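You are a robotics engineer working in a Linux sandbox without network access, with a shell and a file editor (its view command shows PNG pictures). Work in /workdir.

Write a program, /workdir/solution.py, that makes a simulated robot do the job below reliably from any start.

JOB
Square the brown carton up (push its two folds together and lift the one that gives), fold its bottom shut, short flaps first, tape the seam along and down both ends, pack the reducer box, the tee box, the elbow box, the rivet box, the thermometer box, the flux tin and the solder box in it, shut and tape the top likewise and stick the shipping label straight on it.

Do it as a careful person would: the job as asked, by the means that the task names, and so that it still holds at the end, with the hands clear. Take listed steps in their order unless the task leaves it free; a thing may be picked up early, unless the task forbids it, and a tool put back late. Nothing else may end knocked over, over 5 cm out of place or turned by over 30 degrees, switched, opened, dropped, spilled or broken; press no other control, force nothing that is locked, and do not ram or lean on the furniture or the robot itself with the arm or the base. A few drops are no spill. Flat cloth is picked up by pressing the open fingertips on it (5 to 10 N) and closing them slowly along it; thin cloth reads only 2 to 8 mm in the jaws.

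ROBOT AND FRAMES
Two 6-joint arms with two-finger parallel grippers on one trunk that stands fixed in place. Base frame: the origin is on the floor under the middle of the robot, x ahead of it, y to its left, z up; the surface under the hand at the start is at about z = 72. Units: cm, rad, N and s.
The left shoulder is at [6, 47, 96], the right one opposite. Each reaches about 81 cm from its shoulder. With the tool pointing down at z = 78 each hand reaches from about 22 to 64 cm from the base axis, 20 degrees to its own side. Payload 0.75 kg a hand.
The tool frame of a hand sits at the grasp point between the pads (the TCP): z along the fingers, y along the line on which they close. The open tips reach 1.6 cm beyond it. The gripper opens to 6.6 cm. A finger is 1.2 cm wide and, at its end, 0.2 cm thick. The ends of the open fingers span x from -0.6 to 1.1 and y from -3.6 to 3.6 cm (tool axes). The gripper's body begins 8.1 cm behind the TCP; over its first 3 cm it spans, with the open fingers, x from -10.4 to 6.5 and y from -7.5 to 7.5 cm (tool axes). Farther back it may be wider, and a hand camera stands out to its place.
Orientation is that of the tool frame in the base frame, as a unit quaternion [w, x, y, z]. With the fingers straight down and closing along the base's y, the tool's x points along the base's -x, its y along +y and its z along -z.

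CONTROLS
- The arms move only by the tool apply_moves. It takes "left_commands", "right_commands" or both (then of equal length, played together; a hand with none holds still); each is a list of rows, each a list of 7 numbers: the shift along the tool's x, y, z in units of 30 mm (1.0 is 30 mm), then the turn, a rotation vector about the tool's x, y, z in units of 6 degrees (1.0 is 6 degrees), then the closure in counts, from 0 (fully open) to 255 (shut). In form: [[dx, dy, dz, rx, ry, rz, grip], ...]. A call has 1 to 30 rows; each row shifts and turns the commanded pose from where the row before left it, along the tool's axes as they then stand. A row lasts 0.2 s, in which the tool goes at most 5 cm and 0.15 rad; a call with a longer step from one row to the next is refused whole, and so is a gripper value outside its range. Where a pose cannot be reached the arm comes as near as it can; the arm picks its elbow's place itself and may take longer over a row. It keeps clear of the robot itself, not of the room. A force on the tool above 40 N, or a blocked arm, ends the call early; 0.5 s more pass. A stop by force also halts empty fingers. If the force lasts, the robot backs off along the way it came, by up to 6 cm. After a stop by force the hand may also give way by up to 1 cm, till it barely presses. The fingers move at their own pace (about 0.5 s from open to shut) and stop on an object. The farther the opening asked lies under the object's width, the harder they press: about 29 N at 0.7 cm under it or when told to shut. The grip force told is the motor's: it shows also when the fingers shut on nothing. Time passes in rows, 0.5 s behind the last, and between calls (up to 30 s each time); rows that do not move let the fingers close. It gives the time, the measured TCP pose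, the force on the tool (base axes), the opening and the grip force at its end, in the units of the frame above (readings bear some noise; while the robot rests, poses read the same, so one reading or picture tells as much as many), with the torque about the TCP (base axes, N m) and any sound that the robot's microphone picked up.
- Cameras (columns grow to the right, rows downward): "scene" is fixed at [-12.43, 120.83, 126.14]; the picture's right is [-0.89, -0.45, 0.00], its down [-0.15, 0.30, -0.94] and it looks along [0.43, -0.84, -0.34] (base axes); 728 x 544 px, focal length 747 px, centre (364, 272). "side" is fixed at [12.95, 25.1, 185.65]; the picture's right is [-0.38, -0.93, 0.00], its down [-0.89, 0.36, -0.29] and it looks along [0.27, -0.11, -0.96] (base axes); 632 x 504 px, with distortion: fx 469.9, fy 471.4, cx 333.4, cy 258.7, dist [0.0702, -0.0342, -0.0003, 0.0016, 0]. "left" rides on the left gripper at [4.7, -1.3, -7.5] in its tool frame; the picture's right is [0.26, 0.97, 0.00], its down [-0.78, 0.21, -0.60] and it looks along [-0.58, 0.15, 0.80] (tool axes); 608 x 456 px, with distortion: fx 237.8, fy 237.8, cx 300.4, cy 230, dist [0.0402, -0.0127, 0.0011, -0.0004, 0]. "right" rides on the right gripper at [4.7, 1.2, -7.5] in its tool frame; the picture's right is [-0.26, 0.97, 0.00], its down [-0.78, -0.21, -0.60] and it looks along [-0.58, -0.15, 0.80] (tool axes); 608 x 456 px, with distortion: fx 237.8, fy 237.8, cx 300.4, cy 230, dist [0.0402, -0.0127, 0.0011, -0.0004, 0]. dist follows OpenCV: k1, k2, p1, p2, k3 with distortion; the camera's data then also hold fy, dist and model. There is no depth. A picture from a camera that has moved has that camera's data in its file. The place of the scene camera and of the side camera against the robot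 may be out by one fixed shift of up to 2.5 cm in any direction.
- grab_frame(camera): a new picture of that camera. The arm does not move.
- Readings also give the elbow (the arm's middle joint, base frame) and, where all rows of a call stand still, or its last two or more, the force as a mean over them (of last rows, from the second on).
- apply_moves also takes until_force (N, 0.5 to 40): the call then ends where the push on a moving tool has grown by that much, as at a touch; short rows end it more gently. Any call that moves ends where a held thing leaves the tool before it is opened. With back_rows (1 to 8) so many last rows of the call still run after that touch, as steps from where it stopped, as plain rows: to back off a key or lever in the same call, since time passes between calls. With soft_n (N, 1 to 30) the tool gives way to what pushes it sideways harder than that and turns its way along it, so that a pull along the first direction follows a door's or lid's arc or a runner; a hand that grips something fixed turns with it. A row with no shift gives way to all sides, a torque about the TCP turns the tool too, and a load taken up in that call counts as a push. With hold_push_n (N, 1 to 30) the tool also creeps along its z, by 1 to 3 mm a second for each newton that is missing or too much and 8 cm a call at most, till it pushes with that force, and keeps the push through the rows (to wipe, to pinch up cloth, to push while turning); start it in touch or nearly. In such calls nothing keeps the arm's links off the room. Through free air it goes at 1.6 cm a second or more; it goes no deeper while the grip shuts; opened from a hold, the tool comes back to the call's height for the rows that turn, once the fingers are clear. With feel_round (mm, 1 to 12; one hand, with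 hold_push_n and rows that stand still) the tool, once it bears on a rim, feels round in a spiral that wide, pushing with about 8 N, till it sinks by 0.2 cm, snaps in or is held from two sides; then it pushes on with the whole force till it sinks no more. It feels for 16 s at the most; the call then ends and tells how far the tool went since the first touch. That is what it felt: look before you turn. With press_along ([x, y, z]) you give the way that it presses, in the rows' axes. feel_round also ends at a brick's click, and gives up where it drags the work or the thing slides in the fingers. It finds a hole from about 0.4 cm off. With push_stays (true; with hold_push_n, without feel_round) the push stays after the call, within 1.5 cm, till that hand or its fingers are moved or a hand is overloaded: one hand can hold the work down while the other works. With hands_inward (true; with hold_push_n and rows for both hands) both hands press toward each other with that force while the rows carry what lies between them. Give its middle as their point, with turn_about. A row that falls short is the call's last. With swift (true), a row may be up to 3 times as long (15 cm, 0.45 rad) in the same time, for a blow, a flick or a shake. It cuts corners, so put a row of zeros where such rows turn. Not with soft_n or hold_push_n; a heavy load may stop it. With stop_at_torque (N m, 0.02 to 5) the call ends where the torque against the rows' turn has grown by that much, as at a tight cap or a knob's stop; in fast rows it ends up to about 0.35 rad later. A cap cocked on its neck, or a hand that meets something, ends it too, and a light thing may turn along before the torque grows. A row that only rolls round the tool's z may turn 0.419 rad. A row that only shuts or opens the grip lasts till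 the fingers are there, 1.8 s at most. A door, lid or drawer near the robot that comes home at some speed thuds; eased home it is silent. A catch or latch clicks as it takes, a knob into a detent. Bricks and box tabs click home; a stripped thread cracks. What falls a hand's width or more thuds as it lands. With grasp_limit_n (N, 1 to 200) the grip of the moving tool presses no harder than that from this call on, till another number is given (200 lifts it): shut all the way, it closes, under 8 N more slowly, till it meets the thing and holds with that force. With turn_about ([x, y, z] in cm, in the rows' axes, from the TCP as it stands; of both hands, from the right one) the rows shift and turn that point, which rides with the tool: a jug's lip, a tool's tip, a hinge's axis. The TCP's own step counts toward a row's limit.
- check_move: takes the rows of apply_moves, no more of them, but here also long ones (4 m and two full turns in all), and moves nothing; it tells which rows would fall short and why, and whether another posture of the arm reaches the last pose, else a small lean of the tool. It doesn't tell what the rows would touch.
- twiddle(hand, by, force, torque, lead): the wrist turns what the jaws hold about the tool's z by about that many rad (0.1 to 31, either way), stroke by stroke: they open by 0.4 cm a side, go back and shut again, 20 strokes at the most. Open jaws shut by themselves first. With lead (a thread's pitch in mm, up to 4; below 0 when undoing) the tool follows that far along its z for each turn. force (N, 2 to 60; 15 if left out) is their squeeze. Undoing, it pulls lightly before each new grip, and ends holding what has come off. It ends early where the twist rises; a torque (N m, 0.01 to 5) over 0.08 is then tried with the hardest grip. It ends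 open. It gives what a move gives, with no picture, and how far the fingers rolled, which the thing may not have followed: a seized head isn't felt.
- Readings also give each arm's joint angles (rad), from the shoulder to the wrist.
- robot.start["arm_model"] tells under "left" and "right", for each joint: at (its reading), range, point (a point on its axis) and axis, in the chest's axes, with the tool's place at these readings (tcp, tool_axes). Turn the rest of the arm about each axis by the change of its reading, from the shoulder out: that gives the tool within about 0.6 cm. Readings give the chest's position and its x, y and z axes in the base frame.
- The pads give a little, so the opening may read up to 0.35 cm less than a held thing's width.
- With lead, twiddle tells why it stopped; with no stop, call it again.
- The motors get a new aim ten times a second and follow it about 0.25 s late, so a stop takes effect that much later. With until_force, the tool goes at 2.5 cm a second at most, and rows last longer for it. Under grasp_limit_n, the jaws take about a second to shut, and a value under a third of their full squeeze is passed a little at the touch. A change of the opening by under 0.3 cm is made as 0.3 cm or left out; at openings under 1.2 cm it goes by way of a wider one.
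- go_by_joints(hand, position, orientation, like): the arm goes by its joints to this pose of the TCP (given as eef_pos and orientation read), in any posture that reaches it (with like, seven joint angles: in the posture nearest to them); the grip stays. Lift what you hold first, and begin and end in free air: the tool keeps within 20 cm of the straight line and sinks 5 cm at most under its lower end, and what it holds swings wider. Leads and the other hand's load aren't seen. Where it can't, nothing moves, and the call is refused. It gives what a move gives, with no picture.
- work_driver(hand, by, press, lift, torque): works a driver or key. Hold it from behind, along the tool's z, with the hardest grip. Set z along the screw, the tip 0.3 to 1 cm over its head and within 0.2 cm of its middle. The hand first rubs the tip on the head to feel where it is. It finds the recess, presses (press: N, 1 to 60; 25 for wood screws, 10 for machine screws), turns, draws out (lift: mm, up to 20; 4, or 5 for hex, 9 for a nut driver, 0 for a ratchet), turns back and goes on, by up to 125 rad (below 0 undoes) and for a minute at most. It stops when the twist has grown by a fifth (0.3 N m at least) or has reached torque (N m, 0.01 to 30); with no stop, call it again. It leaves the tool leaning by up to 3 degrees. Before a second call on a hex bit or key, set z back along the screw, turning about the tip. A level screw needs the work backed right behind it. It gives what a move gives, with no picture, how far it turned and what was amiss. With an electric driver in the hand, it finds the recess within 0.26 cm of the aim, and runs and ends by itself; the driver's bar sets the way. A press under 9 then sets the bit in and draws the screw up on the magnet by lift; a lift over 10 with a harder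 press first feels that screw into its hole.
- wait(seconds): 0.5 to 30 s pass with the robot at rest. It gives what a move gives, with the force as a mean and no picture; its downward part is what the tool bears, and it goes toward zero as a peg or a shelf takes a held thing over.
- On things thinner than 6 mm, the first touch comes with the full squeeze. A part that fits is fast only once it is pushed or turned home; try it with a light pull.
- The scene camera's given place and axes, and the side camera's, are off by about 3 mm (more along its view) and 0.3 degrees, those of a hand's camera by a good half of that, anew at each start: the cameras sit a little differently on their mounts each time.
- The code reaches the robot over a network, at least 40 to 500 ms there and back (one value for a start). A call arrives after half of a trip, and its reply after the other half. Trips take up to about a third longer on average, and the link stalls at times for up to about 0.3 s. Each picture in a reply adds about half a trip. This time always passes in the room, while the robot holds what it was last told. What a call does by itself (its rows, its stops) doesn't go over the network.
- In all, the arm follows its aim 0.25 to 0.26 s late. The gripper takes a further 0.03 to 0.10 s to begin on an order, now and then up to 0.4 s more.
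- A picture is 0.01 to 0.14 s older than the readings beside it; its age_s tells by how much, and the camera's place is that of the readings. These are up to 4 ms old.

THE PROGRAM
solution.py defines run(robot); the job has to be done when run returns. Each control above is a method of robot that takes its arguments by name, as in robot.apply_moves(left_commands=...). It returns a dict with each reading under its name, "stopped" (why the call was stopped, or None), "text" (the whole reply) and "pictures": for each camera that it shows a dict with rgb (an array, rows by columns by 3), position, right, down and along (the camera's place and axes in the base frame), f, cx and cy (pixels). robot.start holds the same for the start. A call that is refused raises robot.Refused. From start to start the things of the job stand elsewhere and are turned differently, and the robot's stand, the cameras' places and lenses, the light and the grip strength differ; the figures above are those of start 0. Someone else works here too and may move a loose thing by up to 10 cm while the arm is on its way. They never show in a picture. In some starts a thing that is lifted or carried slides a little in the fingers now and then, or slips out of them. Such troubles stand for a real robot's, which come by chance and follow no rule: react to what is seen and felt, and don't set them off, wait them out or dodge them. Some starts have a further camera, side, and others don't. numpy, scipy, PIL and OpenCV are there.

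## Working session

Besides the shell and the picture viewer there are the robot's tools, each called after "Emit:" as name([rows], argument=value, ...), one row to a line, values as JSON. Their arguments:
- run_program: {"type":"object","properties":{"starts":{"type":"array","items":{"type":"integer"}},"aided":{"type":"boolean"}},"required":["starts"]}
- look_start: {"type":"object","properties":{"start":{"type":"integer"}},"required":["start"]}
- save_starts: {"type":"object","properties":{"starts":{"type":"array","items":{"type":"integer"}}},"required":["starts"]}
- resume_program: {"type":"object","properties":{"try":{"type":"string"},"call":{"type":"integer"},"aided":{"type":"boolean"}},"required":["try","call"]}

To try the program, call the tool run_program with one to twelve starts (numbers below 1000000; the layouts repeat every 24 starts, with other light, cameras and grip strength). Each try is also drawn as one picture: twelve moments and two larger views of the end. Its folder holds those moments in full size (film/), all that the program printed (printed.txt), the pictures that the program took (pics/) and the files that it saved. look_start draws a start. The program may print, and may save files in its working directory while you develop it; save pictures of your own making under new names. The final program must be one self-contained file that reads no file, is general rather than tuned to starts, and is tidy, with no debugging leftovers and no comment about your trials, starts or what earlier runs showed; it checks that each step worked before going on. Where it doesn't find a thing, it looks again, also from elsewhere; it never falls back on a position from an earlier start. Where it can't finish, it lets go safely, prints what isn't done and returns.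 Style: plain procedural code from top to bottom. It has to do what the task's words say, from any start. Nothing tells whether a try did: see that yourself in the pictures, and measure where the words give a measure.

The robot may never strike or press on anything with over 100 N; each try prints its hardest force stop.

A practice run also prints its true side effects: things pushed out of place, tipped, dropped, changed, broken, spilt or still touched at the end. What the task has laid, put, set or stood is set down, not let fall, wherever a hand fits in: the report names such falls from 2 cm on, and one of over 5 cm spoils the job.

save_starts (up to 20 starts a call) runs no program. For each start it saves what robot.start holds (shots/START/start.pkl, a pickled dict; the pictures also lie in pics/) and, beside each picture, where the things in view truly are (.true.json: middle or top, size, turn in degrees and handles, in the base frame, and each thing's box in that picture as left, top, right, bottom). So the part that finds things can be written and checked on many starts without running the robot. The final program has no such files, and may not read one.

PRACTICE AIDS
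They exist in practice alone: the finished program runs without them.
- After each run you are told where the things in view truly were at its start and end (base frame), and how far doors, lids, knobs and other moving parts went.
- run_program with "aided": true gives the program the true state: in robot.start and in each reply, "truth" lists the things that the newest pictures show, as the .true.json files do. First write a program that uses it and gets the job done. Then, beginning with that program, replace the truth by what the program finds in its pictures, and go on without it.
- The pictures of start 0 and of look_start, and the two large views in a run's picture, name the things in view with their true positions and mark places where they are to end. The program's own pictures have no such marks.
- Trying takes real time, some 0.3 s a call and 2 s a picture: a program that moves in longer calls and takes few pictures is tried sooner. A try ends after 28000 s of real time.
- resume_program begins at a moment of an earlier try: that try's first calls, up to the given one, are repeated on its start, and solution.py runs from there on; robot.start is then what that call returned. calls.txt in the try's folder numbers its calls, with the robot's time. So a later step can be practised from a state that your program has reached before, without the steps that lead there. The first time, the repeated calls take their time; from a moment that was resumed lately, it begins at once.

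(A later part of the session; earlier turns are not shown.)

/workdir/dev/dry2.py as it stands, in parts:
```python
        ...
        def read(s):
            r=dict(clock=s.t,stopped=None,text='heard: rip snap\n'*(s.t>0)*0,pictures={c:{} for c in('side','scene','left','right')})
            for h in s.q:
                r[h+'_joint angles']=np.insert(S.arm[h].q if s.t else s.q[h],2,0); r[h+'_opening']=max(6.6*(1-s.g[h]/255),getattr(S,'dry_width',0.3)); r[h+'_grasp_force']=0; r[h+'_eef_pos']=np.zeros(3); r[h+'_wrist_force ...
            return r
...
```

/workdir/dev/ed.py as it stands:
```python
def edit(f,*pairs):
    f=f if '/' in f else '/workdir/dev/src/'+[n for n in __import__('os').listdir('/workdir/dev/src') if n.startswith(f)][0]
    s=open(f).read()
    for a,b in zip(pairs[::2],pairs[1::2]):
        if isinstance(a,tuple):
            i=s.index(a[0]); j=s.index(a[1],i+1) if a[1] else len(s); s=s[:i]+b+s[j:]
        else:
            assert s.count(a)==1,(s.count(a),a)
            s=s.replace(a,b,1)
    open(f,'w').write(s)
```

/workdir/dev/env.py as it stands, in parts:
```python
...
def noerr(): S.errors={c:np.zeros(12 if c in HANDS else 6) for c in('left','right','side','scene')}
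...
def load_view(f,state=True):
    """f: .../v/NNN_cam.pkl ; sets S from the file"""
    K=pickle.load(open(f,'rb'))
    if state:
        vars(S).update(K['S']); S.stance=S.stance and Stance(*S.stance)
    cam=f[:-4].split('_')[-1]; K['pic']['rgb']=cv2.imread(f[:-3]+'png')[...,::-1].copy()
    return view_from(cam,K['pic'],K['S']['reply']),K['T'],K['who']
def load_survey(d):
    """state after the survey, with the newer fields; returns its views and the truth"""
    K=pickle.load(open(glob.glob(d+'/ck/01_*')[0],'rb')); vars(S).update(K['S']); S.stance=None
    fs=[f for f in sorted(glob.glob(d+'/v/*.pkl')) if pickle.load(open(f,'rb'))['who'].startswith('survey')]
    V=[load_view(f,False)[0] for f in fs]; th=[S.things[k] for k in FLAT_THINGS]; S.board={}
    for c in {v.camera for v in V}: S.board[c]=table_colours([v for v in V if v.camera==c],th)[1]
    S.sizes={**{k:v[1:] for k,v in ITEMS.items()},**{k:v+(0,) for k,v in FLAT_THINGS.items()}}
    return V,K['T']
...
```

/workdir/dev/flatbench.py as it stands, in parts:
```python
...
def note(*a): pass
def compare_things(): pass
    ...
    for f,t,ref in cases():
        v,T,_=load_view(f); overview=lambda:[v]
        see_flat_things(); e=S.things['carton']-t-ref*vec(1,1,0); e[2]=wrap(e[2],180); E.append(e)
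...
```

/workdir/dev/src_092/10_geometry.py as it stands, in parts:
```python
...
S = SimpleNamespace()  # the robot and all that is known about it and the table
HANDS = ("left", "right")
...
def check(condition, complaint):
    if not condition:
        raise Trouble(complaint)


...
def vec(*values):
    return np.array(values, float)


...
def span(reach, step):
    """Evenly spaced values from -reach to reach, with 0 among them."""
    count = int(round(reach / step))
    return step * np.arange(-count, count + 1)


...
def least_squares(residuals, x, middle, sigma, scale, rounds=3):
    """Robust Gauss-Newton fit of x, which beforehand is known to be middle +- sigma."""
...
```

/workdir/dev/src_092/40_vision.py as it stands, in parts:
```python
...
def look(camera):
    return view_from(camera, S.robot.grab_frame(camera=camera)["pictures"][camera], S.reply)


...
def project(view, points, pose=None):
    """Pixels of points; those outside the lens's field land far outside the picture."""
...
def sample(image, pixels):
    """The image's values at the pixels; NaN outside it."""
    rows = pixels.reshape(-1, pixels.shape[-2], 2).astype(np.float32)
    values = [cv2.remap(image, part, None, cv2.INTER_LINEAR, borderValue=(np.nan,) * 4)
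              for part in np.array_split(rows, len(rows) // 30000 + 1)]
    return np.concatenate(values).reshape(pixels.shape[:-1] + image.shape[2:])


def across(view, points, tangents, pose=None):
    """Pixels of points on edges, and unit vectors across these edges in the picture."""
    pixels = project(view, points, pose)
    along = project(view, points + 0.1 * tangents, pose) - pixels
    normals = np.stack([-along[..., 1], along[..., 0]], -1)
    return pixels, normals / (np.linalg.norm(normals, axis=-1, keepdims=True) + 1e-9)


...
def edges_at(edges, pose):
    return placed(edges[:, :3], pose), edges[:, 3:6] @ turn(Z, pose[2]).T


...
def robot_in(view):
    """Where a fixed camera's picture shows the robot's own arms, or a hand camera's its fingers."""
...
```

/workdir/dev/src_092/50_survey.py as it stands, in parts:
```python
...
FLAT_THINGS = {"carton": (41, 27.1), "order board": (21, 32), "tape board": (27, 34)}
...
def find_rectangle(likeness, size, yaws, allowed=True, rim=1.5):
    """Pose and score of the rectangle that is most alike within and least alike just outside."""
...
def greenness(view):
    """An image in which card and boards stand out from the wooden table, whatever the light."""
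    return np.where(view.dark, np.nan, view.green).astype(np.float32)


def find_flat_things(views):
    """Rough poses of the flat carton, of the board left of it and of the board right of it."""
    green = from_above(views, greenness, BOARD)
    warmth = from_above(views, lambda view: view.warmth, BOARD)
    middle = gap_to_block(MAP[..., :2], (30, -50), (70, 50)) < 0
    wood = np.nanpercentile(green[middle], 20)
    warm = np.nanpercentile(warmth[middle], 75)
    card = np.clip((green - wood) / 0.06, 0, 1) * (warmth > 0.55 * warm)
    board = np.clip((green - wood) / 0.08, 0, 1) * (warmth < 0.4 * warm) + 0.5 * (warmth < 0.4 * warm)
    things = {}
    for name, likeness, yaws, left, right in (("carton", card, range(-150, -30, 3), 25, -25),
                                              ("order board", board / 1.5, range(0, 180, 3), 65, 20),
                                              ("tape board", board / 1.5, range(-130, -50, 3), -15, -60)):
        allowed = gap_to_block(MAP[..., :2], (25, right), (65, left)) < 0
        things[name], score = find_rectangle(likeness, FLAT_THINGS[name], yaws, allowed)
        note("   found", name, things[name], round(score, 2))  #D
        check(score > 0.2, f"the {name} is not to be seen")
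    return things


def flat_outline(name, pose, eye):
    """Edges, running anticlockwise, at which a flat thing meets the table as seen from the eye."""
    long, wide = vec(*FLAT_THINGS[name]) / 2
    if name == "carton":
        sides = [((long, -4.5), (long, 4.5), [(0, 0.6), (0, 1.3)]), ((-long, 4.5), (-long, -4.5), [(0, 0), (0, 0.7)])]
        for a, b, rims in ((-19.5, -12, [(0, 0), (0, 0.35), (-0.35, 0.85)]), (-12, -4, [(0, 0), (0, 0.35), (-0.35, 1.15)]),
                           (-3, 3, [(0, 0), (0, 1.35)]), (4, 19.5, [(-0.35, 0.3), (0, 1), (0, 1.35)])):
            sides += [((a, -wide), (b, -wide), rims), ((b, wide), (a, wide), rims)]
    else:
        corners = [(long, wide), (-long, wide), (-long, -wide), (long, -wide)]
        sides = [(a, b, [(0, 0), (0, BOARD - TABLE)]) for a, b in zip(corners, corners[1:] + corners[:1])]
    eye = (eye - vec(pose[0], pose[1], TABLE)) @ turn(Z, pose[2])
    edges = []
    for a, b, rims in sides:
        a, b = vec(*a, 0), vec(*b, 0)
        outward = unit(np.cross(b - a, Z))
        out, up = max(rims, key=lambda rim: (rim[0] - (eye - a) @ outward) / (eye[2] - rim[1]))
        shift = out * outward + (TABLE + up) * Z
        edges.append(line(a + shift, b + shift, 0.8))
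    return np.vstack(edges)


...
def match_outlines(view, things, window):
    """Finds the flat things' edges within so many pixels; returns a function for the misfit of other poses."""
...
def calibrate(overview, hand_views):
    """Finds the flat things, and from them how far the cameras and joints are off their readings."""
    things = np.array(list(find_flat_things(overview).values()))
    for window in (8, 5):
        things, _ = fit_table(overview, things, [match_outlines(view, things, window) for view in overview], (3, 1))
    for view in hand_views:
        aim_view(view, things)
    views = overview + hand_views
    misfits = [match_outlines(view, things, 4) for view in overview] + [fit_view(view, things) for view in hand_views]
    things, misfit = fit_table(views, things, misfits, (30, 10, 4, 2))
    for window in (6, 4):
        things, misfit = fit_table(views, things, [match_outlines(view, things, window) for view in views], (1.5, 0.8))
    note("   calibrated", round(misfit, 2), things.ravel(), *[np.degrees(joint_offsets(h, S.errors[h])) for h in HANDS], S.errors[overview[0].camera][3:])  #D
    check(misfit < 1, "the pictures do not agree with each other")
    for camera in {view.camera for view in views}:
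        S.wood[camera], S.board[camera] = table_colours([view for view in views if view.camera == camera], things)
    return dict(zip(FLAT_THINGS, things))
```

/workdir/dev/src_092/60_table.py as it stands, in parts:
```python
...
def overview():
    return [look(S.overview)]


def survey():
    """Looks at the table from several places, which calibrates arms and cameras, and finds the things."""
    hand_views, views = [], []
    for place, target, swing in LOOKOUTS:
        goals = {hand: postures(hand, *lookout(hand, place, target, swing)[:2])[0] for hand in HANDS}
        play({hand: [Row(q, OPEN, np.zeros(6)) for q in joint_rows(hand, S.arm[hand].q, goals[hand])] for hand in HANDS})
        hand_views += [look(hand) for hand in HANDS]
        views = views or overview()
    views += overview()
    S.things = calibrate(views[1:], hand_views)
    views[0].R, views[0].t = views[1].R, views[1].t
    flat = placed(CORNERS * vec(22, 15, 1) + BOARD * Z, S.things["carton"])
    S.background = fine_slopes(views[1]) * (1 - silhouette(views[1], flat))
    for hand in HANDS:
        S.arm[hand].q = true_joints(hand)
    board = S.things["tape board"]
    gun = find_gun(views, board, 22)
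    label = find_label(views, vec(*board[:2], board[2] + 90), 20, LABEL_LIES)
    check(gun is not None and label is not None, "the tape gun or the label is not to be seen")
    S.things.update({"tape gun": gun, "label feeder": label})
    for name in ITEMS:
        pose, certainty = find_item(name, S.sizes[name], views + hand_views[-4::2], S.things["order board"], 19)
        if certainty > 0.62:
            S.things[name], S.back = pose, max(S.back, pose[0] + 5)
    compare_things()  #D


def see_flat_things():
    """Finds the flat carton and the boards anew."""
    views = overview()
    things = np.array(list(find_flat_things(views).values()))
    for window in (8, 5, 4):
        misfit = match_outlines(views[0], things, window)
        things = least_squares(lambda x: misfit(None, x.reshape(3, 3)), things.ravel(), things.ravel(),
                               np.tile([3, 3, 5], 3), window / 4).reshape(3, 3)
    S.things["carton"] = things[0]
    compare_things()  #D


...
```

View /tmp/m.png

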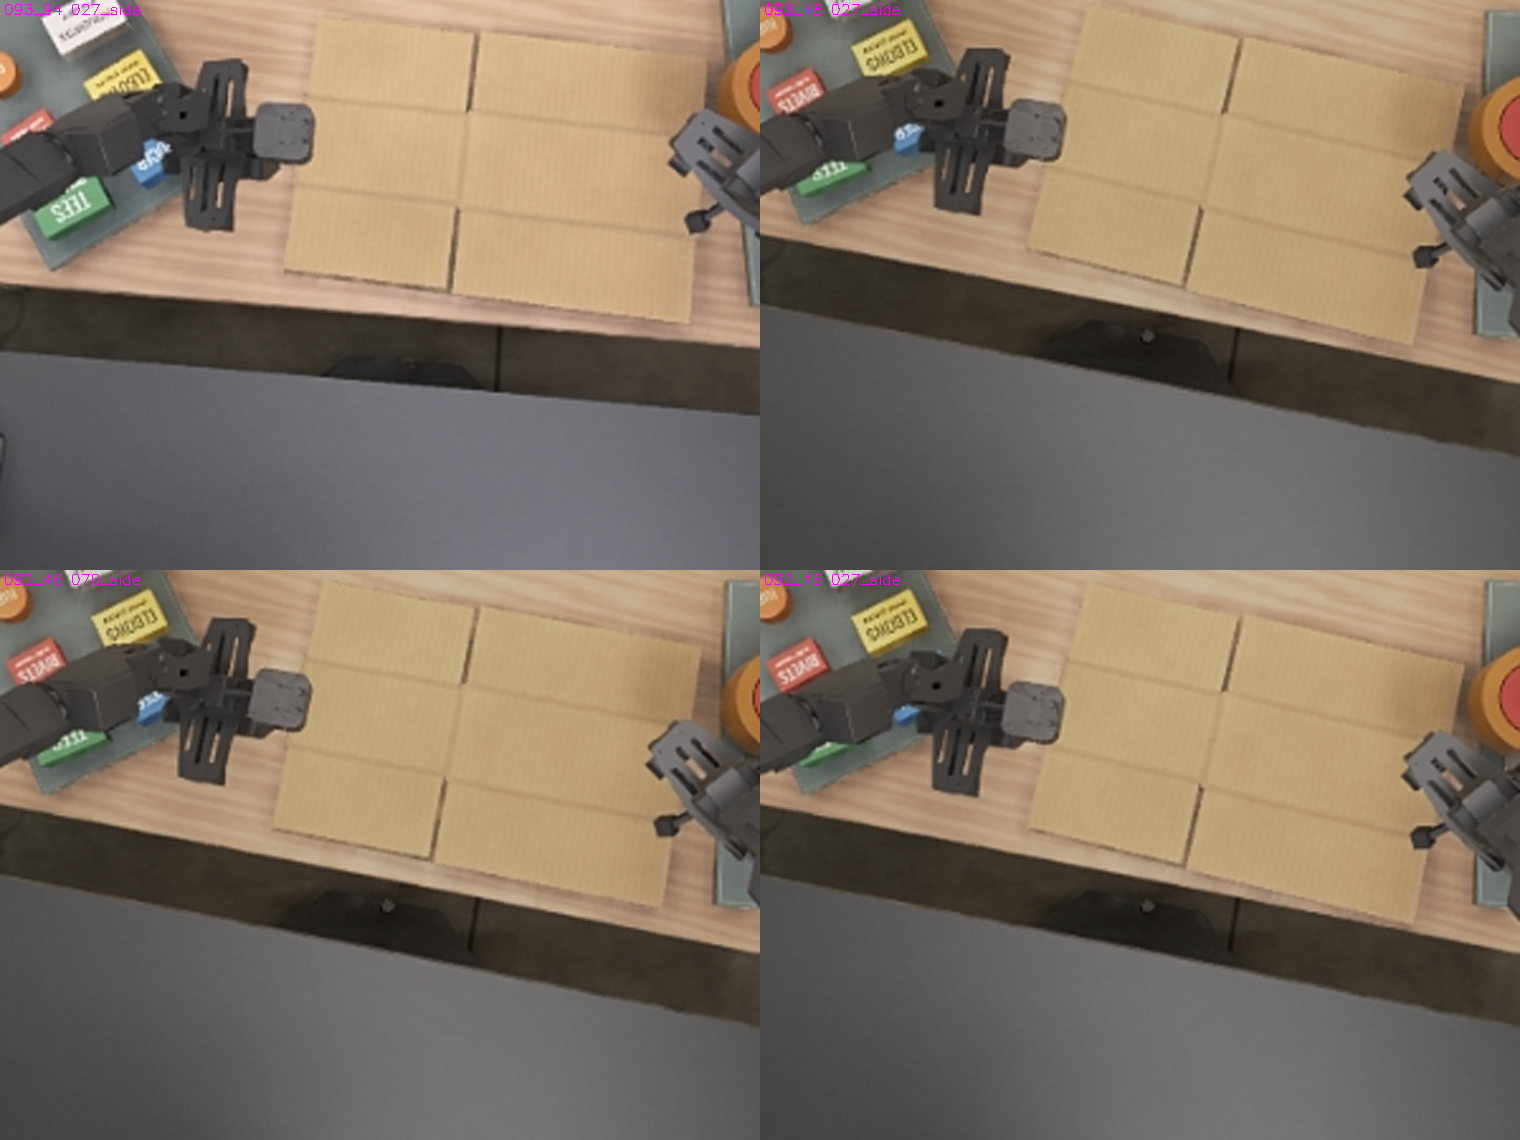

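```bash
cd /workdir/dev && cat > /tmp/e1.py <<'E'
exec(open('ed.py').read())
edit('50', '''        sides = [((long, -4.5), (long, 4.5), [(0, 0.6), (0, 1.3)]), ((-long, 4.5), (-long, -4.5), [(0, 0), (0, 0.7)])]
''', '''        sides = []
        for a, b, out in ((-13, -5.5, -FI), (-4.5, 4.5, 0), (5.5, 13, -FI)):
            sides += [((long, a), (long, b), [(out, 0.6), (out, 1.3)]), ((-long, b), (-long, a), [(out, 0), (out, 0.7)])]
''')
edit('60', '''    views = overview()
    things = np.array(list(find_flat_things(views).values()))
''', '''    views = overview()
    views[0].dark |= robot_in(views[0])
    things = np.array(list(find_flat_things(views).values()))
''')
E
python3 /tmp/e1.py; cat > /tmp/fb.py <<'E'
import os; os.chdir('/workdir/dev'); __name__='x'
exec(open('flatbench.py').read())
# residuals of each side piece at the survey's pose, in cm
FI=0
R=[]
for d in sorted(glob.glob('/workdir/runs/09[23]_start*'))+sorted(glob.glob('/workdir/runs/08[67]_start*')):
    V,T=load_survey(d); v=[x for x in V if x.camera=='side'][-1]; pose=S.things['carton']
    o=flat_outline('carton',pose,v.t); P,Tn=edges_at(o,pose); px,n=across(v,P,Tn); offs=span(5,0.25)
    prof=sample(greenness(v),px[:,None]+offs[:,None]*n[:,None]); out=np.cross(Tn,Z); sc=((project(v,P+0.1*out)-px)*n).sum(1)/0.1
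    row=[]
    for sx in (1,-1):
        for lo,hi in ((-13,-5),(-5,5),(5,13)):
            m=(abs(o[:,0]-sx*20.5)<0.6)&(o[:,1]>lo)&(o[:,1]<hi)&(abs(o[:,3])<0.1); p=np.nanmean(prof[m],0); g=np.maximum(-np.gradient(p),0); g=np.maximum(g-0.5*np.nanmax(g),0)
            row.append(np.nansum(g*offs)/np.nansum(g)/sc[m].mean())
    R.append(row); print(d[14:],np.array(row))
print(np.nanmedian(R,0))
E
OMP_NUM_THREADS=1 timeout 500 python3 /tmp/fb.py 2>&1 | tail -30
```

```text
092_start42 [-0.33 -0.01 -0.28 -0.33 -0.07 -0.3 ]
092_start43 [-0.06 -0.14 -0.91 -0.6  -0.37 -0.49]
092_start45 [-0.44  0.01 -0.53 -0.24  0.2  -0.23]
092_start46 [-0.34 -0.03 -0.31 -0.24 -0.01 -0.21]
093_start32 [-0.3  -0.06 -0.35 -0.24  0.03 -0.16]
093_start39 [-0.13  0.45  0.16 -0.52 -0.23 -0.48]
093_start44 [-0.31 -0.07 -0.39 -0.38 -0.04 -0.37]
093_start46 [-0.37 -0.04 -0.31 -0.25 -0.02 -0.25]
093_start47 [ 0.09  0.57  0.13 -0.45 -0.19 -0.49]
093_start55 [-0.33  0.   -0.24 -0.31 -0.04 -0.34]
093_start70 [-0.65  0.05 -0.15 -0.25 -0.06 -0.41]
093_start94 [-0.4  -0.13 -0.37 -0.36 -0.13 -0.37]
086_start28 [-0.58 -0.16 -0.89 -0.2  -0.05 -0.37]
086_start34 [-0.74 -0.13 -0.4  -0.4  -0.1  -0.3 ]
086_start36 [-0.37 -0.1  -0.34 -0.3  -0.07 -0.28]
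086_start37 [ 0.39 -0.1  -0.42 -0.27 -0.01 -0.24]
086_start38 [-0.42 -0.2  -0.31 -0.44 -0.19 -0.35]
086_start41 [-0.28  0.04 -0.25 -0.18 -0.02 -0.23]
086_start54 [-0.11  0.31 -1.02 -0.32 -0.09 -0.39]
086_start58 [-1.28 -0.05 -0.18 -0.33 -0.18 -0.25]
087_start36 [-0.34 -0.07 -0.32 -0.33 -0.09 -0.31]
087_start37 [ 0.34 -0.13 -0.41 -0.29 -0.02 -0.24]
087_start38 [-0.44 -0.22 -0.32 -0.42 -0.18 -0.33]
087_start41 [-0.25  0.06 -0.24 -0.19 -0.03 -0.22]
[-0.33 -0.06 -0.32 -0.32 -0.06 -0.3 ]
```

```bash
cd /workdir/dev && sed -i 's/-FI)/-0.27)/g' src/50_survey.py && grep -n "0.27" src/50_survey.py && OMP_NUM_THREADS=1 timeout 550 python3 flatbench.py; cat > calbench.py <<'E'
__name__='x'; exec(open('flatbench.py').read())
for d in sorted(glob.glob('/workdir/runs/093_start*'))+sorted(glob.glob('/workdir/runs/08[47]_start*')):
    K=pickle.load(open(glob.glob(d+'/ck/01_*')[0],'rb')); old=K['S']
    vars(S).update(pickle.loads(pickle.dumps(old))); noerr(); S.stance=None
    fs=[f for f in sorted(glob.glob(d+'/v/*.pkl')) if pickle.load(open(f,'rb'))['who'].startswith('survey')]
    V=[load_view(f,False)[0] for f in fs]
    th=calibrate([v for v in V if v.camera=='side'][1:],[v for v in V if v.camera in HANDS])
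    rel=lambda E,h:(E[h][6:9]*100)
    print(d[14:],th['carton']-old['things']['carton'],*[rel(S.errors,h)-rel(old['errors'],h) for h in HANDS],flush=True)
E
OMP_NUM_THREADS=1 timeout 500 python3 calbench.py
```

```text
64:        for a, b, out in ((-13, -5.5, -0.27), (-4.5, 4.5, 0), (5.5, 13, -0.27)):
071_start23/v/027_side.pkl [-0.15 -0.47  0.58]
071_start23/v/048_side.pkl [ 0.02 -0.42  1.13]
093_start32 [ 0.05 -0.24  0.13] [-0.01 -0.06  0.07] [-0.04 -0.11  0.03]
093_start39 [-0.03 -0.31  0.14] [-0.12 -0.2  -0.06] [0.12 0.16 0.05]
093_start44 [ 0.03 -0.06 -0.02] [-0.15  0.1   0.07] [ 0.   -0.05  0.02]
093_start46 [ 0.01 -0.03 -0.01] [ 0.05 -0.03 -0.02] [ 0.   -0.02  0.03]
093_start47 [-0.08 -0.29 -0.06] [-0.06 -0.11 -0.02] [ 0.02  0.12 -0.01]
093_start55 [-0.01  0.08 -0.09] [ 0.01  0.01 -0.04] [-0.03  0.05 -0.01]
093_start70 [-0.11 -0.21 -0.19] [ 0.04 -0.15  0.02] [-0.03  0.02  0.02]
093_start94 [ 0.   -0.01 -0.03] [ 0.02 -0.01  0.04] [-0.   -0.02  0.02]
084_start25 [ 0.03 -0.05 -0.05] [-0.07  0.03  0.06] [-0.07 -0.06  0.05]
084_start28 [-0.14  0.07 -0.15] [-0.05  0.01  0.05] [0.01 0.03 0.  ]
084_start33 [-0.02 -0.1   0.04] [-0.04 -0.04  0.07] [-0.08 -0.07  0.02]
084_start34 [ 0.01 -0.02  0.04] [-0.07  0.01  0.04] [ 0.02 -0.04  0.  ]
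087_start36 [ 0.01 -0.   -0.02] [-0.01 -0.01  0.04] [-0.04  0.    0.01]
087_start37 [ 0.04 -0.03  0.06] [0.   0.08 0.05] [-0.05 -0.05  0.03]
087_start38 [ 0.05 -0.05  0.02] [ 0.01 -0.01  0.06] [ 0.02 -0.05  0.02]
087_start41 [ 0.07  0.09 -0.05] [-0.08 -0.01 -0.01] [-0.01  0.02 -0.  ]Traceback (most recent call last):
  File "/workdir/dev/flatbench.py", line 26, in <module>
    see_flat_things(); e=S.things['carton']-t-ref*vec(1,1,0); e[2]=wrap(e[2],180); E.append(e)
    ~~~~~~~~~~~~~~~^^
  File "/workdir/dev/src/60_table.py", line 97, in see_flat_things
    things = np.array(list(find_flat_things(views).values()))
                           ~~~~~~~~~~~~~~~~^^^^^^^
  File "/workdir/dev/src/50_survey.py", line 55, in find_flat_things
    check(score > 0.2, f"the {name} is not to be seen")
    ~~~~~^^^^^^^^^^^^^^^^^^^^^^^^^^^^^^^^^^^^^^^^^^^^^^
  File "/workdir/dev/src/10_geometry.py", line 31, in check
    raise Trouble(complaint)
Trouble: the order board is not to be seen
```

```bash
cd /workdir/dev && cat > /tmp/e1.py <<'E'
exec(open('ed.py').read())
edit('50', '''def find_flat_things(views):
    """Rough poses of the flat carton, of the board left of it and of the board right of it."""
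''', '''def find_flat_things(views, count=3):
    """Rough poses of the flat carton, of the board left of it and of the board right of it; or of so many of these."""
''', '''    things = {}
    for name, likeness, yaws, left, right in (("carton", card, range(-150, -30, 3), 25, -25),
                                              ("order board", board / 1.5, range(0, 180, 3), 65, 20),
                                              ("tape board", board / 1.5, range(-130, -50, 3), -15, -60)):
''', '''    things = []
    for name, likeness, yaws, left, right in (("carton", card, range(-150, -30, 3), 25, -25),
                                              ("order board", board / 1.5, range(0, 180, 3), 65, 20),
                                              ("tape board", board / 1.5, range(-130, -50, 3), -15, -60))[:count]:
''', '''        things[name], score = find_rectangle(likeness, FLAT_THINGS[name], yaws, allowed)
        note("   found", name, things[name], round(score, 2))  #D
        check(score > 0.2, f"the {name} is not to be seen")
    return things
''', '''        pose, score = find_rectangle(likeness, FLAT_THINGS[name], yaws, allowed)
        note("   found", name, pose, round(score, 2))  #D
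        check(score > 0.2, f"the {name} is not to be seen")
        things.append(pose)
    return np.array(things)
''', '''    things = np.array(list(find_flat_things(overview).values()))
''','''    things = find_flat_things(overview)
''')
edit('60', ('def see_flat_things():','    compare_things()  #D\n\n\ndef see_tube'), '''def see_flat_carton():
    view = look(S.overview)
    view.dark |= robot_in(view)
    pose, = find_flat_things([view], 1)
    for window in (8, 5, 4):
        misfit = match_outlines(view, [pose], window)
        pose = least_squares(lambda x: misfit(None, [x]), pose, pose, vec(3, 3, 5), window / 4)
    S.things["carton"] = pose
''')
edit('70','see_flat_things()','see_flat_carton()')
E
python3 /tmp/e1.py; grep -n "see_flat\|find_flat_things" *.py src/*.py | grep -v "^src_" | cut -c1-160; sed -i 's/v,T,_=load_view(f); overview=lambda:\[v\]/v,T,_=load_view(f); look=lambda c:v/; s/see_flat_things(); e=/see_flat_carton(); e=/' flatbench.py;  OMP_NUM_THREADS=1 timeout 550 python3 flatbench.py
```

```text
dry2.py:34:    G.update(fit_carton=fit_carton,drag_flat_carton=d,see_flat_things=lambda:None,see_carton=see_carton,report=lambda r:None,peek=lambda *c:None)
flatbench.py:15:            if not K['who'].startswith('see_flat') or 'sizes' not in K['S']: continue
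flatbench.py:26:        see_flat_things(); e=S.things['carton']-t-ref*vec(1,1,0); e[2]=wrap(e[2],180); E.append(e)
src/50_survey.py:39:def find_flat_things(views, count=3):
src/50_survey.py:181:    things = find_flat_things(overview)
src/60_table.py:93:def see_flat_carton():
src/60_table.py:96:    pose, = find_flat_things([view], 1)
src/70_carton.py:87:            see_flat_carton()
071_start23/v/027_side.pkl [-0.15 -0.47  0.58]
071_start23/v/048_side.pkl [ 0.02 -0.42  1.13]
078_start7/v/056_side.pkl [-0.05 -0.36 -0.32]
081_start30/v/084_side.pkl [ 0.16 -0.43 -0.27]
082_start23/v/027_side.pkl [-0.1  -0.41  0.24]
082_start23/v/034_side.pkl [-0.01 -0.39  0.72]
082_start30/v/061_side.pkl [ 0.06 -0.33 -0.92]
89 mean [ 0.03 -0.12 -0.08] sd [0.08 0.14 0.52] median [ 0.03 -0.12 -0.11] mad [0.05 0.09 0.41]
```

```bash
cd /workdir/dev && sed -i 's/see_flat_things=/see_flat_carton=/' dry2.py && cat src/10_geometry.py src/80_tape.py
```

```text
"""Squares up a flat carton, tapes its bottom, packs it, tapes its top and labels it.

Lengths are in cm, forces in N, joint angles in rad and all other angles in degrees.
"""
import itertools
import re
from collections import namedtuple
from contextlib import suppress
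from functools import partial
from types import SimpleNamespace

import cv2
import numpy as np
from scipy.optimize import minimize
from scipy.spatial.transform import Rotation


class Trouble(Exception):
    """A step has not done what it should."""


S = SimpleNamespace()  # the robot and all that is known about it and the table
HANDS = ("left", "right")
TABLE = 72.0
X, Y, Z = np.eye(3)
CORNERS = np.array(list(itertools.product((-1.0, 1.0), repeat=3)))


def check(condition, complaint):
    if not condition:
        raise Trouble(complaint)


# ---------------------------------------------------------------- geometry

def vec(*values):
    return np.array(values, float)


def norm(v):
    return float(np.linalg.norm(v))


def unit(v):
    return np.asarray(v, float) / norm(v)


def cos(degrees):
    return np.cos(np.radians(degrees))


def sin(degrees):
    return np.sin(np.radians(degrees))


def wrap(degrees, period=360):
    return (degrees + period / 2) % period - period / 2


def heading(azimuth):
    return vec(cos(azimuth), sin(azimuth), 0)


def azimuth_of(v):
    return float(np.degrees(np.arctan2(v[1], v[0])))


def rotation(rotvec):
    return Rotation.from_rotvec(rotvec).as_matrix()


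def rotvec_of(R):
    return Rotation.from_matrix(R).as_rotvec()


def turn(axis, degrees):
    return rotation(np.radians(degrees) * axis)


def frame(z, y):
    """Axes with the given z, and with y as near as can be to the given y."""
    z = unit(z)
    y = unit(y - z * (y @ z))
    return np.column_stack([np.cross(y, z), y, z])


def grid(*axes):
    return np.stack(np.meshgrid(*axes, indexing="ij"), -1).reshape(-1, len(axes))


def span(reach, step):
    """Evenly spaced values from -reach to reach, with 0 among them."""
    count = int(round(reach / step))
    return step * np.arange(-count, count + 1)


def placed(points, pose):
    """Points of a thing that stands at pose = (x, y, yaw)."""
    return np.asarray(points, float) @ turn(Z, pose[2]).T + vec(pose[0], pose[1], 0)


def gap_to_block(points, low, high):
    """Distances of points from a block with these corners; negative inside it."""
    beyond = np.maximum(np.asarray(low) - points, points - np.asarray(high))
    return np.linalg.norm(np.maximum(beyond, 0), axis=-1) + np.minimum(beyond.max(-1), 0)


def least_squares(residuals, x, middle, sigma, scale, rounds=3):
    """Robust Gauss-Newton fit of x, which beforehand is known to be middle +- sigma."""
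    for _ in range(rounds):
        r = residuals(x)
        J = np.column_stack([(residuals(x + step) - r) * 1e3 for step in np.diag(sigma) * 1e-3])
        weighted = J.T / (1 + (r / scale) ** 2) / 4
        x = x - sigma * np.linalg.solve(weighted @ J + np.eye(len(x)), weighted @ r + (x - middle) / sigma)
    return x


def climb(score, x, steps):
    """The x near the given one with the highest score."""
    for share in (1, -0.5):
        simplex = np.vstack([x, x + share * np.diag(steps)])
        x = minimize(lambda x: -score(x), x, method="Nelder-Mead", options=dict(initial_simplex=simplex, maxfev=150)).x
    return x

# ---------------------------------------------------------------- taping

GRIP_AT, GRIP_AXES, GUN_MIDDLE, GUN_WEIGHT = vec(-4.8, -1.8, -0.4), np.diag([1.0, -1, -1]), vec(3.1, -0.5, 0), 4.6
WALL = HALF_LENGTH + CARD + 1.15  # how far from the carton's middle the roller is on an end wall
GUN_LOAD = [np.sort([GRIP_AXES @ (corner - GRIP_AT) for corner in part], 0) for part in GUN_PARTS]
HANDLE_HULL = (grid([-14.95, -2.15], [-2.45, -1.15], [-1.4, 1.4])[:, None]
               + [0.45 * unit(v) for v in grid(*[(-1, 0, 1)] * 3) if v.any()]).reshape(-1, 3)


def gun_in_hand(seat):
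    """The gun's place and axes in the tool's, as it has pivoted, twisted and slid two ways in the fingers."""
    R = turn(Y, seat[0]) @ turn(Z, seat[1]) @ GRIP_AXES
    return Aim(vec(seat[2], 0, seat[3]) - R @ GRIP_AT, R)


def holding_gun(origin, axes, weight=4, force=NO_FORCE):
    """The right hand's aim that brings the gun to a pose, with a force at its roller."""
    gun = gun_in_hand(S.seat)
    R = axes @ gun.R.T
    p = origin - R @ gun.p
    torque = np.cross(origin + axes @ ROLLER - p, force) + np.cross(origin + axes @ GUN_MIDDLE - p, weight * Z)
    return Aim(p, R, 0, np.r_[force + weight * Z, torque / 100])


def rolled_over(pose, swing, share, up=0):
    """The gun on its way from its side onto its roller, which stays on the board so that the gun can't droop."""
    late = max(0, share - 0.12) / 0.88
    axes = turn(Z, pose[2] + swing * late) @ turn(Y, 40 * late) @ turn(X, 90 * share)
    corner = axes @ (ROLLER - 2.9 * Z)
    origin = placed(ROLLER + 3 * min(1, late / 0.35) * Y, pose) - corner + (BOARD + 1.15 * norm(axes[2, :2]) + up) * Z
    aim = holding_gun(origin, axes, 4 if up else 2.5)
    return aim._replace(push=aim.push * (1, 1, 1, 0, 0, 0))


def at_roller(x, z, pitch, forward=0, upward=0, y=0):
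    """The gun's roller at a place along the seam, with its handle raised by the pitch."""
    along = -X * cos(pitch) - Z * sin(pitch)
    axes = np.column_stack([along, np.cross(Y, along), Y])
    return on_carton(holding_gun(vec(x, y, z) - axes @ ROLLER, axes, force=vec(forward, 0, upward)))


def gun_point(point):
    """A point of the held gun, in the axes of the carton."""
    hand, gun = measured("right"), gun_in_hand(S.seat)
    return in_carton(hand.p + hand.R @ (gun.p + gun.R @ point))


def feel_twist():
    """Tells how far the gun's handle has twisted in the fingers from how far it has forced them apart."""
    S.seat[1] = S.last_wall * np.interp(opening_of("right") - S.snug, (0.01, 0.04, 0.19, 0.55, 1.0), (0, 3, 9, 20, 30))


def see_grip():
    """Finds from the outline of its red handle how the gun sits in the fingers."""
    view, hand = look("right"), measured("right")
    red = np.clip((-0.04 - view.green) / 0.1, 0, 1) * (view.light > 3) - 0.5

    def handle(seat):
        gun = gun_in_hand(seat)
        return silhouette(view, hand.p + (gun.p + HANDLE_HULL @ gun.R.T) @ hand.R.T)

    seat = climb(lambda seat: (handle(seat) * red).sum() - 20 * norm(seat / vec(20, 5, 1, 1)) ** 2, np.zeros(4), vec(-6, 4, 0.6, 0.6))
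    check(np.average(red, weights=handle(seat)) > 0.25, "the tape gun is not in the hand")
    S.seat = seat * vec(0.6, 0, 1.4, 0)  # the outline overstates the pivot and understates the slide
    feel_twist()
    compare_grip(seat)  #D


def across_seam(view, image, places, reach):
    """The image along lines across the seam, in steps of 1 mm; each place is an x and a z in the carton's axes."""
    top = on_carton(Aim(0 * Z, np.eye(3)))
    points = np.array([vec(x, 0, z) + np.outer(span(reach, 0.1), Y) for x, z in places])
    return np.nan_to_num(sample(image, project(view, top.p + points @ top.R.T)))


def see_roller_on_seam():
    """Sights along the seam with the left hand's camera, and corrects the roller's place across it."""
    view, roller = look("left"), gun_point(ROLLER)
    light = np.median(across_seam(view, view.light, [(x, CARD) for x in np.arange(-6, 0, 0.4)], 2.4), 0)
    seam = span(2, 0.1)[np.argmax(np.minimum(light[:-8], light[8:]) - light[4:-4])]
    warmth = np.percentile(across_seam(view, view.warmth, [(roller[0] + 1, roller[2] + dz) for dz in span(1, 0.2)], 9), 65, 0)
    contrast = np.convolve(warmth, np.r_[[-0.1] * 5, [0] * 3, [1 / 45] * 45, [0] * 3, [-0.1] * 5], "valid")
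    off = span(6, 0.1)[contrast.argmax()] - seam
    note("   sight seam", round(seam, 1), "off", round(off, 1), "model", roller, "contrast", round(contrast.max(), 2))  #D
    check(contrast.max() > 0.3, "the tape gun's roller is not over the seam")
    S.seat[3] -= off - roller[1]
    return off


def take_gun():
    """Takes the tape gun by its handle and stands it up."""
    def way(pose, swing):
        grasp = rolled_over(pose, swing, 0)
        grasp = Aim(grasp.p, turn(heading(pose[2]), 11) @ grasp.R, 5.5)
        return ([backed(grasp, 10), backed(grasp, 4), grasp] + [rolled_over(pose, swing, share) for share in np.linspace(0.15, 0.85, 7)]
                + [rolled_over(pose, swing, 1, up) for up in (3, 10)] + [at_roller(-21, 3, 85)])

    def merit(pose, swing):
        aims = way(pose, swing) + seam
        blocks = blocks_of(["label feeder"]) + carton_blocks(S.carton, S.flaps)
        free = room(hand_points("right", 2.2, GUN_LOAD), aims[3:-4], blocks).min()
        return min(ease("right", aims), 0.15) + 0.1 * min(free, 2) - 0.001 * abs(swing + 30)

    S.seat, S.last_wall = np.zeros(4), -1
    seam = [at_roller(-WALL, -4.5, 120), at_roller(10, 1.3, 85), at_roller(WALL, -4.5, 15)]
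    if S.failures:
        seen = find_gun(overview(), (S.things["tape board"] + S.carton) / 2, 40)
        check(seen is not None, "the tape gun is not to be seen")
        S.things["tape gun"] = seen
    for _ in range(3):
        pose = S.things["tape gun"]
        swing = max(range(-50, 11, 10), key=lambda swing: merit(pose, swing))
        note("   swing", swing, round(merit(pose, swing), 2))  #D
        travel("right", *way(pose, swing), *seam)
        seen = find_gun(overview() + [look("right")], pose, 14)
        check(seen is not None, "the tape gun is not to be seen")
        S.things["tape gun"] = seen
        compare_gun(seen)  #D
        if norm((seen - pose) * vec(1, 1, 0.2)) < 1.5:
            break
    aims = way(seen, swing)
    move(free=True, right=aims[1])
    move(step=1.5, right=aims[2])
    settle("right")
    set_fingers("right", 0)
    check(1.7 < opening_of("right") < 2.6, "the fingers have missed the tape gun's handle")
    S.snug = opening_of("right")
    S.arm["right"].load, S.arm["right"].put_back = GUN_LOAD, partial(put_gun_back, S.things.pop("tape gun"), swing)
    move(step=2, spin=0.1, right=aims[3:-1])
    move(step=3, spin=0.1, right=aims[-1])
    S.snug = min(S.snug, opening_of("right"))


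def put_gun_back(pose, swing):
    """Takes the gun round the carton's near side and lays it down where it was."""
    x, y, z = gun_point(ROLLER)
    if abs(y) < 12 and z < 2:
        aside = shifted(aimed("right"), 2.5 * np.sign(x) * (z < 0) * heading(S.carton[2]))
        move(step=1.5, right=[aside, shifted(aside, (3 - z) * Z)])
    if abs(y) < 12:
        move(step=3, spin=0.1, right=[at_roller(x, 3, 85, y=14), at_roller(min(x, -12), 3, 85, y=14)])
    see_grip()
    move(step=3, spin=0.1, right=[rolled_over(pose, swing, 1, 12), rolled_over(pose, swing, 0.85, 3)])
    S.seat[1] = 0  # the handle twists back once the roller rests on the board
    move(step=2, spin=0.1, right=[rolled_over(pose, swing, share) for share in np.linspace(0.85, 0.13, 7)])
    check(measured("right").p[2] < GUN_LIES + 3, "the tape gun does not come down on its board")
    move(rest=3, right=Aim(*aimed("right")[:2], 4.5))
    S.arm["right"].load, S.arm["right"].put_back, S.things["tape gun"] = [], None, pose
    move(right=backed(aimed("right"), 12))


def on_both_flaps(height, force=0):
    return on_carton(tips_at(vec(7.5, 0, height), leaning(180, 25), OPEN, -force * Z))


def beside_seam(height, force=0):
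    return on_carton(corner_at(vec(-3, -5.8, height), leaning(120, 30), 3, -force * Z))


def roll(loose, *way, step=0.5, rest=0, y=0):
    """Takes the roller along a way; `loose` marks the axes in which nothing holds it, so that its error is corrected."""
    dx, dy, dz = S.lead
    move(step=step, rest=rest, right=[at_roller(x + dx, z + dz, *more, y=y + dy) for x, z, *more in way])
    S.lead = S.lead + 0.8 * np.clip(vec(way[-1][0], y, way[-1][1]) - gun_point(ROLLER), -1.5, 1.5) * loose
    feel_twist()
    note("   roller", vec(*way[-1]), gun_point(ROLLER), "lead", S.lead, "twist", round(S.seat[1], 1), "wall", round(wall_force(), 1))  #D
    return gun_point(ROLLER)


def wall_force():
    """The force along the seam on the roller, from the wrist's torque that the gun's weight does not account for."""
    grip, torque = gun_point(GRIP_AT), 100 * measured("right").R[:, 2] @ S.reply["right_wrist_torque"]
    return (torque - GUN_WEIGHT * (grip - gun_point(GUN_MIDDLE))[0]) / (grip - gun_point(ROLLER))[2]


def roll_on_wall(side, heights, pitches):
    """Rolls the tape onto the far (-1) or near (1) end wall with a steady force. Returns where the wall was felt."""
    aside = 0.2 - 0.7 * side  # the wall's push swings the roller sideways by as much
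    roll(X + Y + Z, (side * (WALL + 2), heights[0], pitches[0]), step=1.5, y=aside)
    S.last_wall, push, felt, twist = side, 3 - side, [], 0
    S.heard.clear()
    for z, pitch in zip(heights, pitches):
        for _ in range(10):
            place = roll(Y + Z, (side * WALL, z, pitch, -side * push), rest=1, y=aside)
            lacking = 5.2 - side * wall_force()
            push += np.clip(lacking, -2, 2.5)
            check(side * place[0] > WALL - 3 and abs(S.seat[1]) < 28, "the roller finds no hold on the end wall")
            felt += [place[0]] * int(lacking < 2.5)
            yielded, twist = S.seat[1] - twist, S.seat[1]
            S.seat[1] += 0.6 * yielded * (abs(twist) < 14)  # the handle goes on twisting till it lies against the fingers
            if lacking < 0.6 and abs(place[2] - z) < 0.6:
                break
        probe()  #D
    check(felt and "rip" in S.heard, "the tape does not take on the end wall")
    return np.mean(felt)


def start_tape():
    """Starts the tape on the far end wall and brings it over the edge. Returns how far the carton was off along the seam."""
    S.lead = np.zeros(3)
    roll(X + Y + Z, (-WALL - 2.5, 2.5, 105), step=2)
    see_grip()
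    see_roller_on_seam()
    off = np.clip(roll_on_wall(-1, np.linspace(-4.3, -1.3, 4), [114] * 4) + WALL, -1.5, 1.5)
    S.seat[1] = 0
    roll(Y, (off - WALL - 0.7, -1.3, 112))
    roll(Y, (off - WALL - 0.5, 2, 105), (off - 10.3, 2.5, 85), step=1.2)
    see_grip()
    for _ in range(4):
        place = roll(X + Y + Z, (off - 10.3, 2.5, 85))
        if abs(see_roller_on_seam()) < 0.6 and abs(place[0] - off + 10.3) < 0.6:
            break
    return off


def finish_tape():
    """Takes the tape down the near end wall, with the handle as low as the robot's body allows, and cuts it."""
    heights = np.linspace(-1, -4.3, 4)
    pitches = np.interp(on_carton(Aim(0 * Z, np.eye(3))).p[2] + heights, (77.5, 81.5), (39, 24))
    roll(Y, (gun_point(ROLLER)[0], 3, 80), (WALL + 1, 3, pitches[0]), (WALL + 2, 2, pitches[0]), step=1.2)
    roll_on_wall(1, heights, pitches)
    S.heard.clear()
    for pitch in (46, 53, 58):
        if "snap" not in S.heard:
            roll(Y + Z, (WALL, -4.5, pitch, -2), y=-0.5)
    roll(Y, (WALL + 3, -4.5, 55), (WALL + 3, 3.5, 55), (WALL + 3, 3.5, 85), step=1.5)


def run_tape():
    """Holds the long flaps shut with the left hand and runs the gun along the seam."""
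    travel("left", on_both_flaps(8), on_both_flaps(0), beside_seam(3))
    confirm_carton()
    move(free=True, left=on_both_flaps(7))
    move(step=1, left=[on_both_flaps(5.3), on_both_flaps(3, 8), on_both_flaps(0.7, 16), on_both_flaps(0.6, 20)])
    check(tips_of("left")[2] < 1.5, "the long flaps do not close")
    see_carton(90, 90, 90, 90)
    off = start_tape()
    S.heard.clear()
    roll(Y, (off - 10.3, 1.35, 85, 0, -12), rest=1)
    for x in (-7, -3):
        roll(X + Y, (off + x, 1.35, 85, 0.5, -12), step=0.7)
    check("rip" in S.heard and "snap" not in S.heard, "the tape does not run off the roll")
    move(step=1.5, left=[on_both_flaps(0.6), on_both_flaps(5), on_carton(tips_at(vec(9, -11, 5), leaning(150, 25)))])
    for x in (3, 8, 10.3):
        roll(X + Y, (off + x, 1.35, 85, 0.5, -12), step=0.8)
    probe()  #D
    move(step=2.5, free=True, left=beside_seam(4))
    move(step=1, left=[beside_seam(0.2), beside_seam(0.2, 15)])
    finish_tape()
    move(left=[beside_seam(0.2), beside_seam(5), shifted(beside_seam(5), vec(0, 22, 8))])


def seam_is_taped():
    """Whether each hand's camera sees tape on its half of the seam and down its end wall."""
    travel("right", on_carton(Aim(vec(-22, 7, 2), leaning(-35, 20), OPEN)))
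    travel("left", on_carton(Aim(vec(22, -7, 4), leaning(145, 20), OPEN)))
    see_carton(88, 88, (42, 90), (42, 90))
    contrasts = []
    for hand in HANDS:
        places = [(x, CARD) for x in (0, 3.5, 7, 10.5)] + [(HALF_LENGTH + CARD, z) for z in (-1.2, -2.4, -3.6)]
        view = look(hand)
        warmth = across_seam(view, view.warmth, np.multiply(places, (-MIRROR[hand], 1)), 6.5)
        contrasts += list(np.median(warmth[:, 52:79], 1) - np.percentile(np.c_[warmth[:, :22], warmth[:, -22:]], 75, 1))
    note("   TAPE", np.round(100 * np.array(contrasts)).reshape(2, -1))  #D
    if np.max(np.reshape(contrasts, (2, -1))[:, :4]) > 0.3:
        S.flaps = [90] * 4
    return min(contrasts) > 0.2


def tape_seam():
    if not (S.failures and seam_is_taped()):
        take_gun()
        run_tape()
        S.arm["right"].put_back()
        check(seam_is_taped(), "the tape does not lie all along the seam and down both ends")
```

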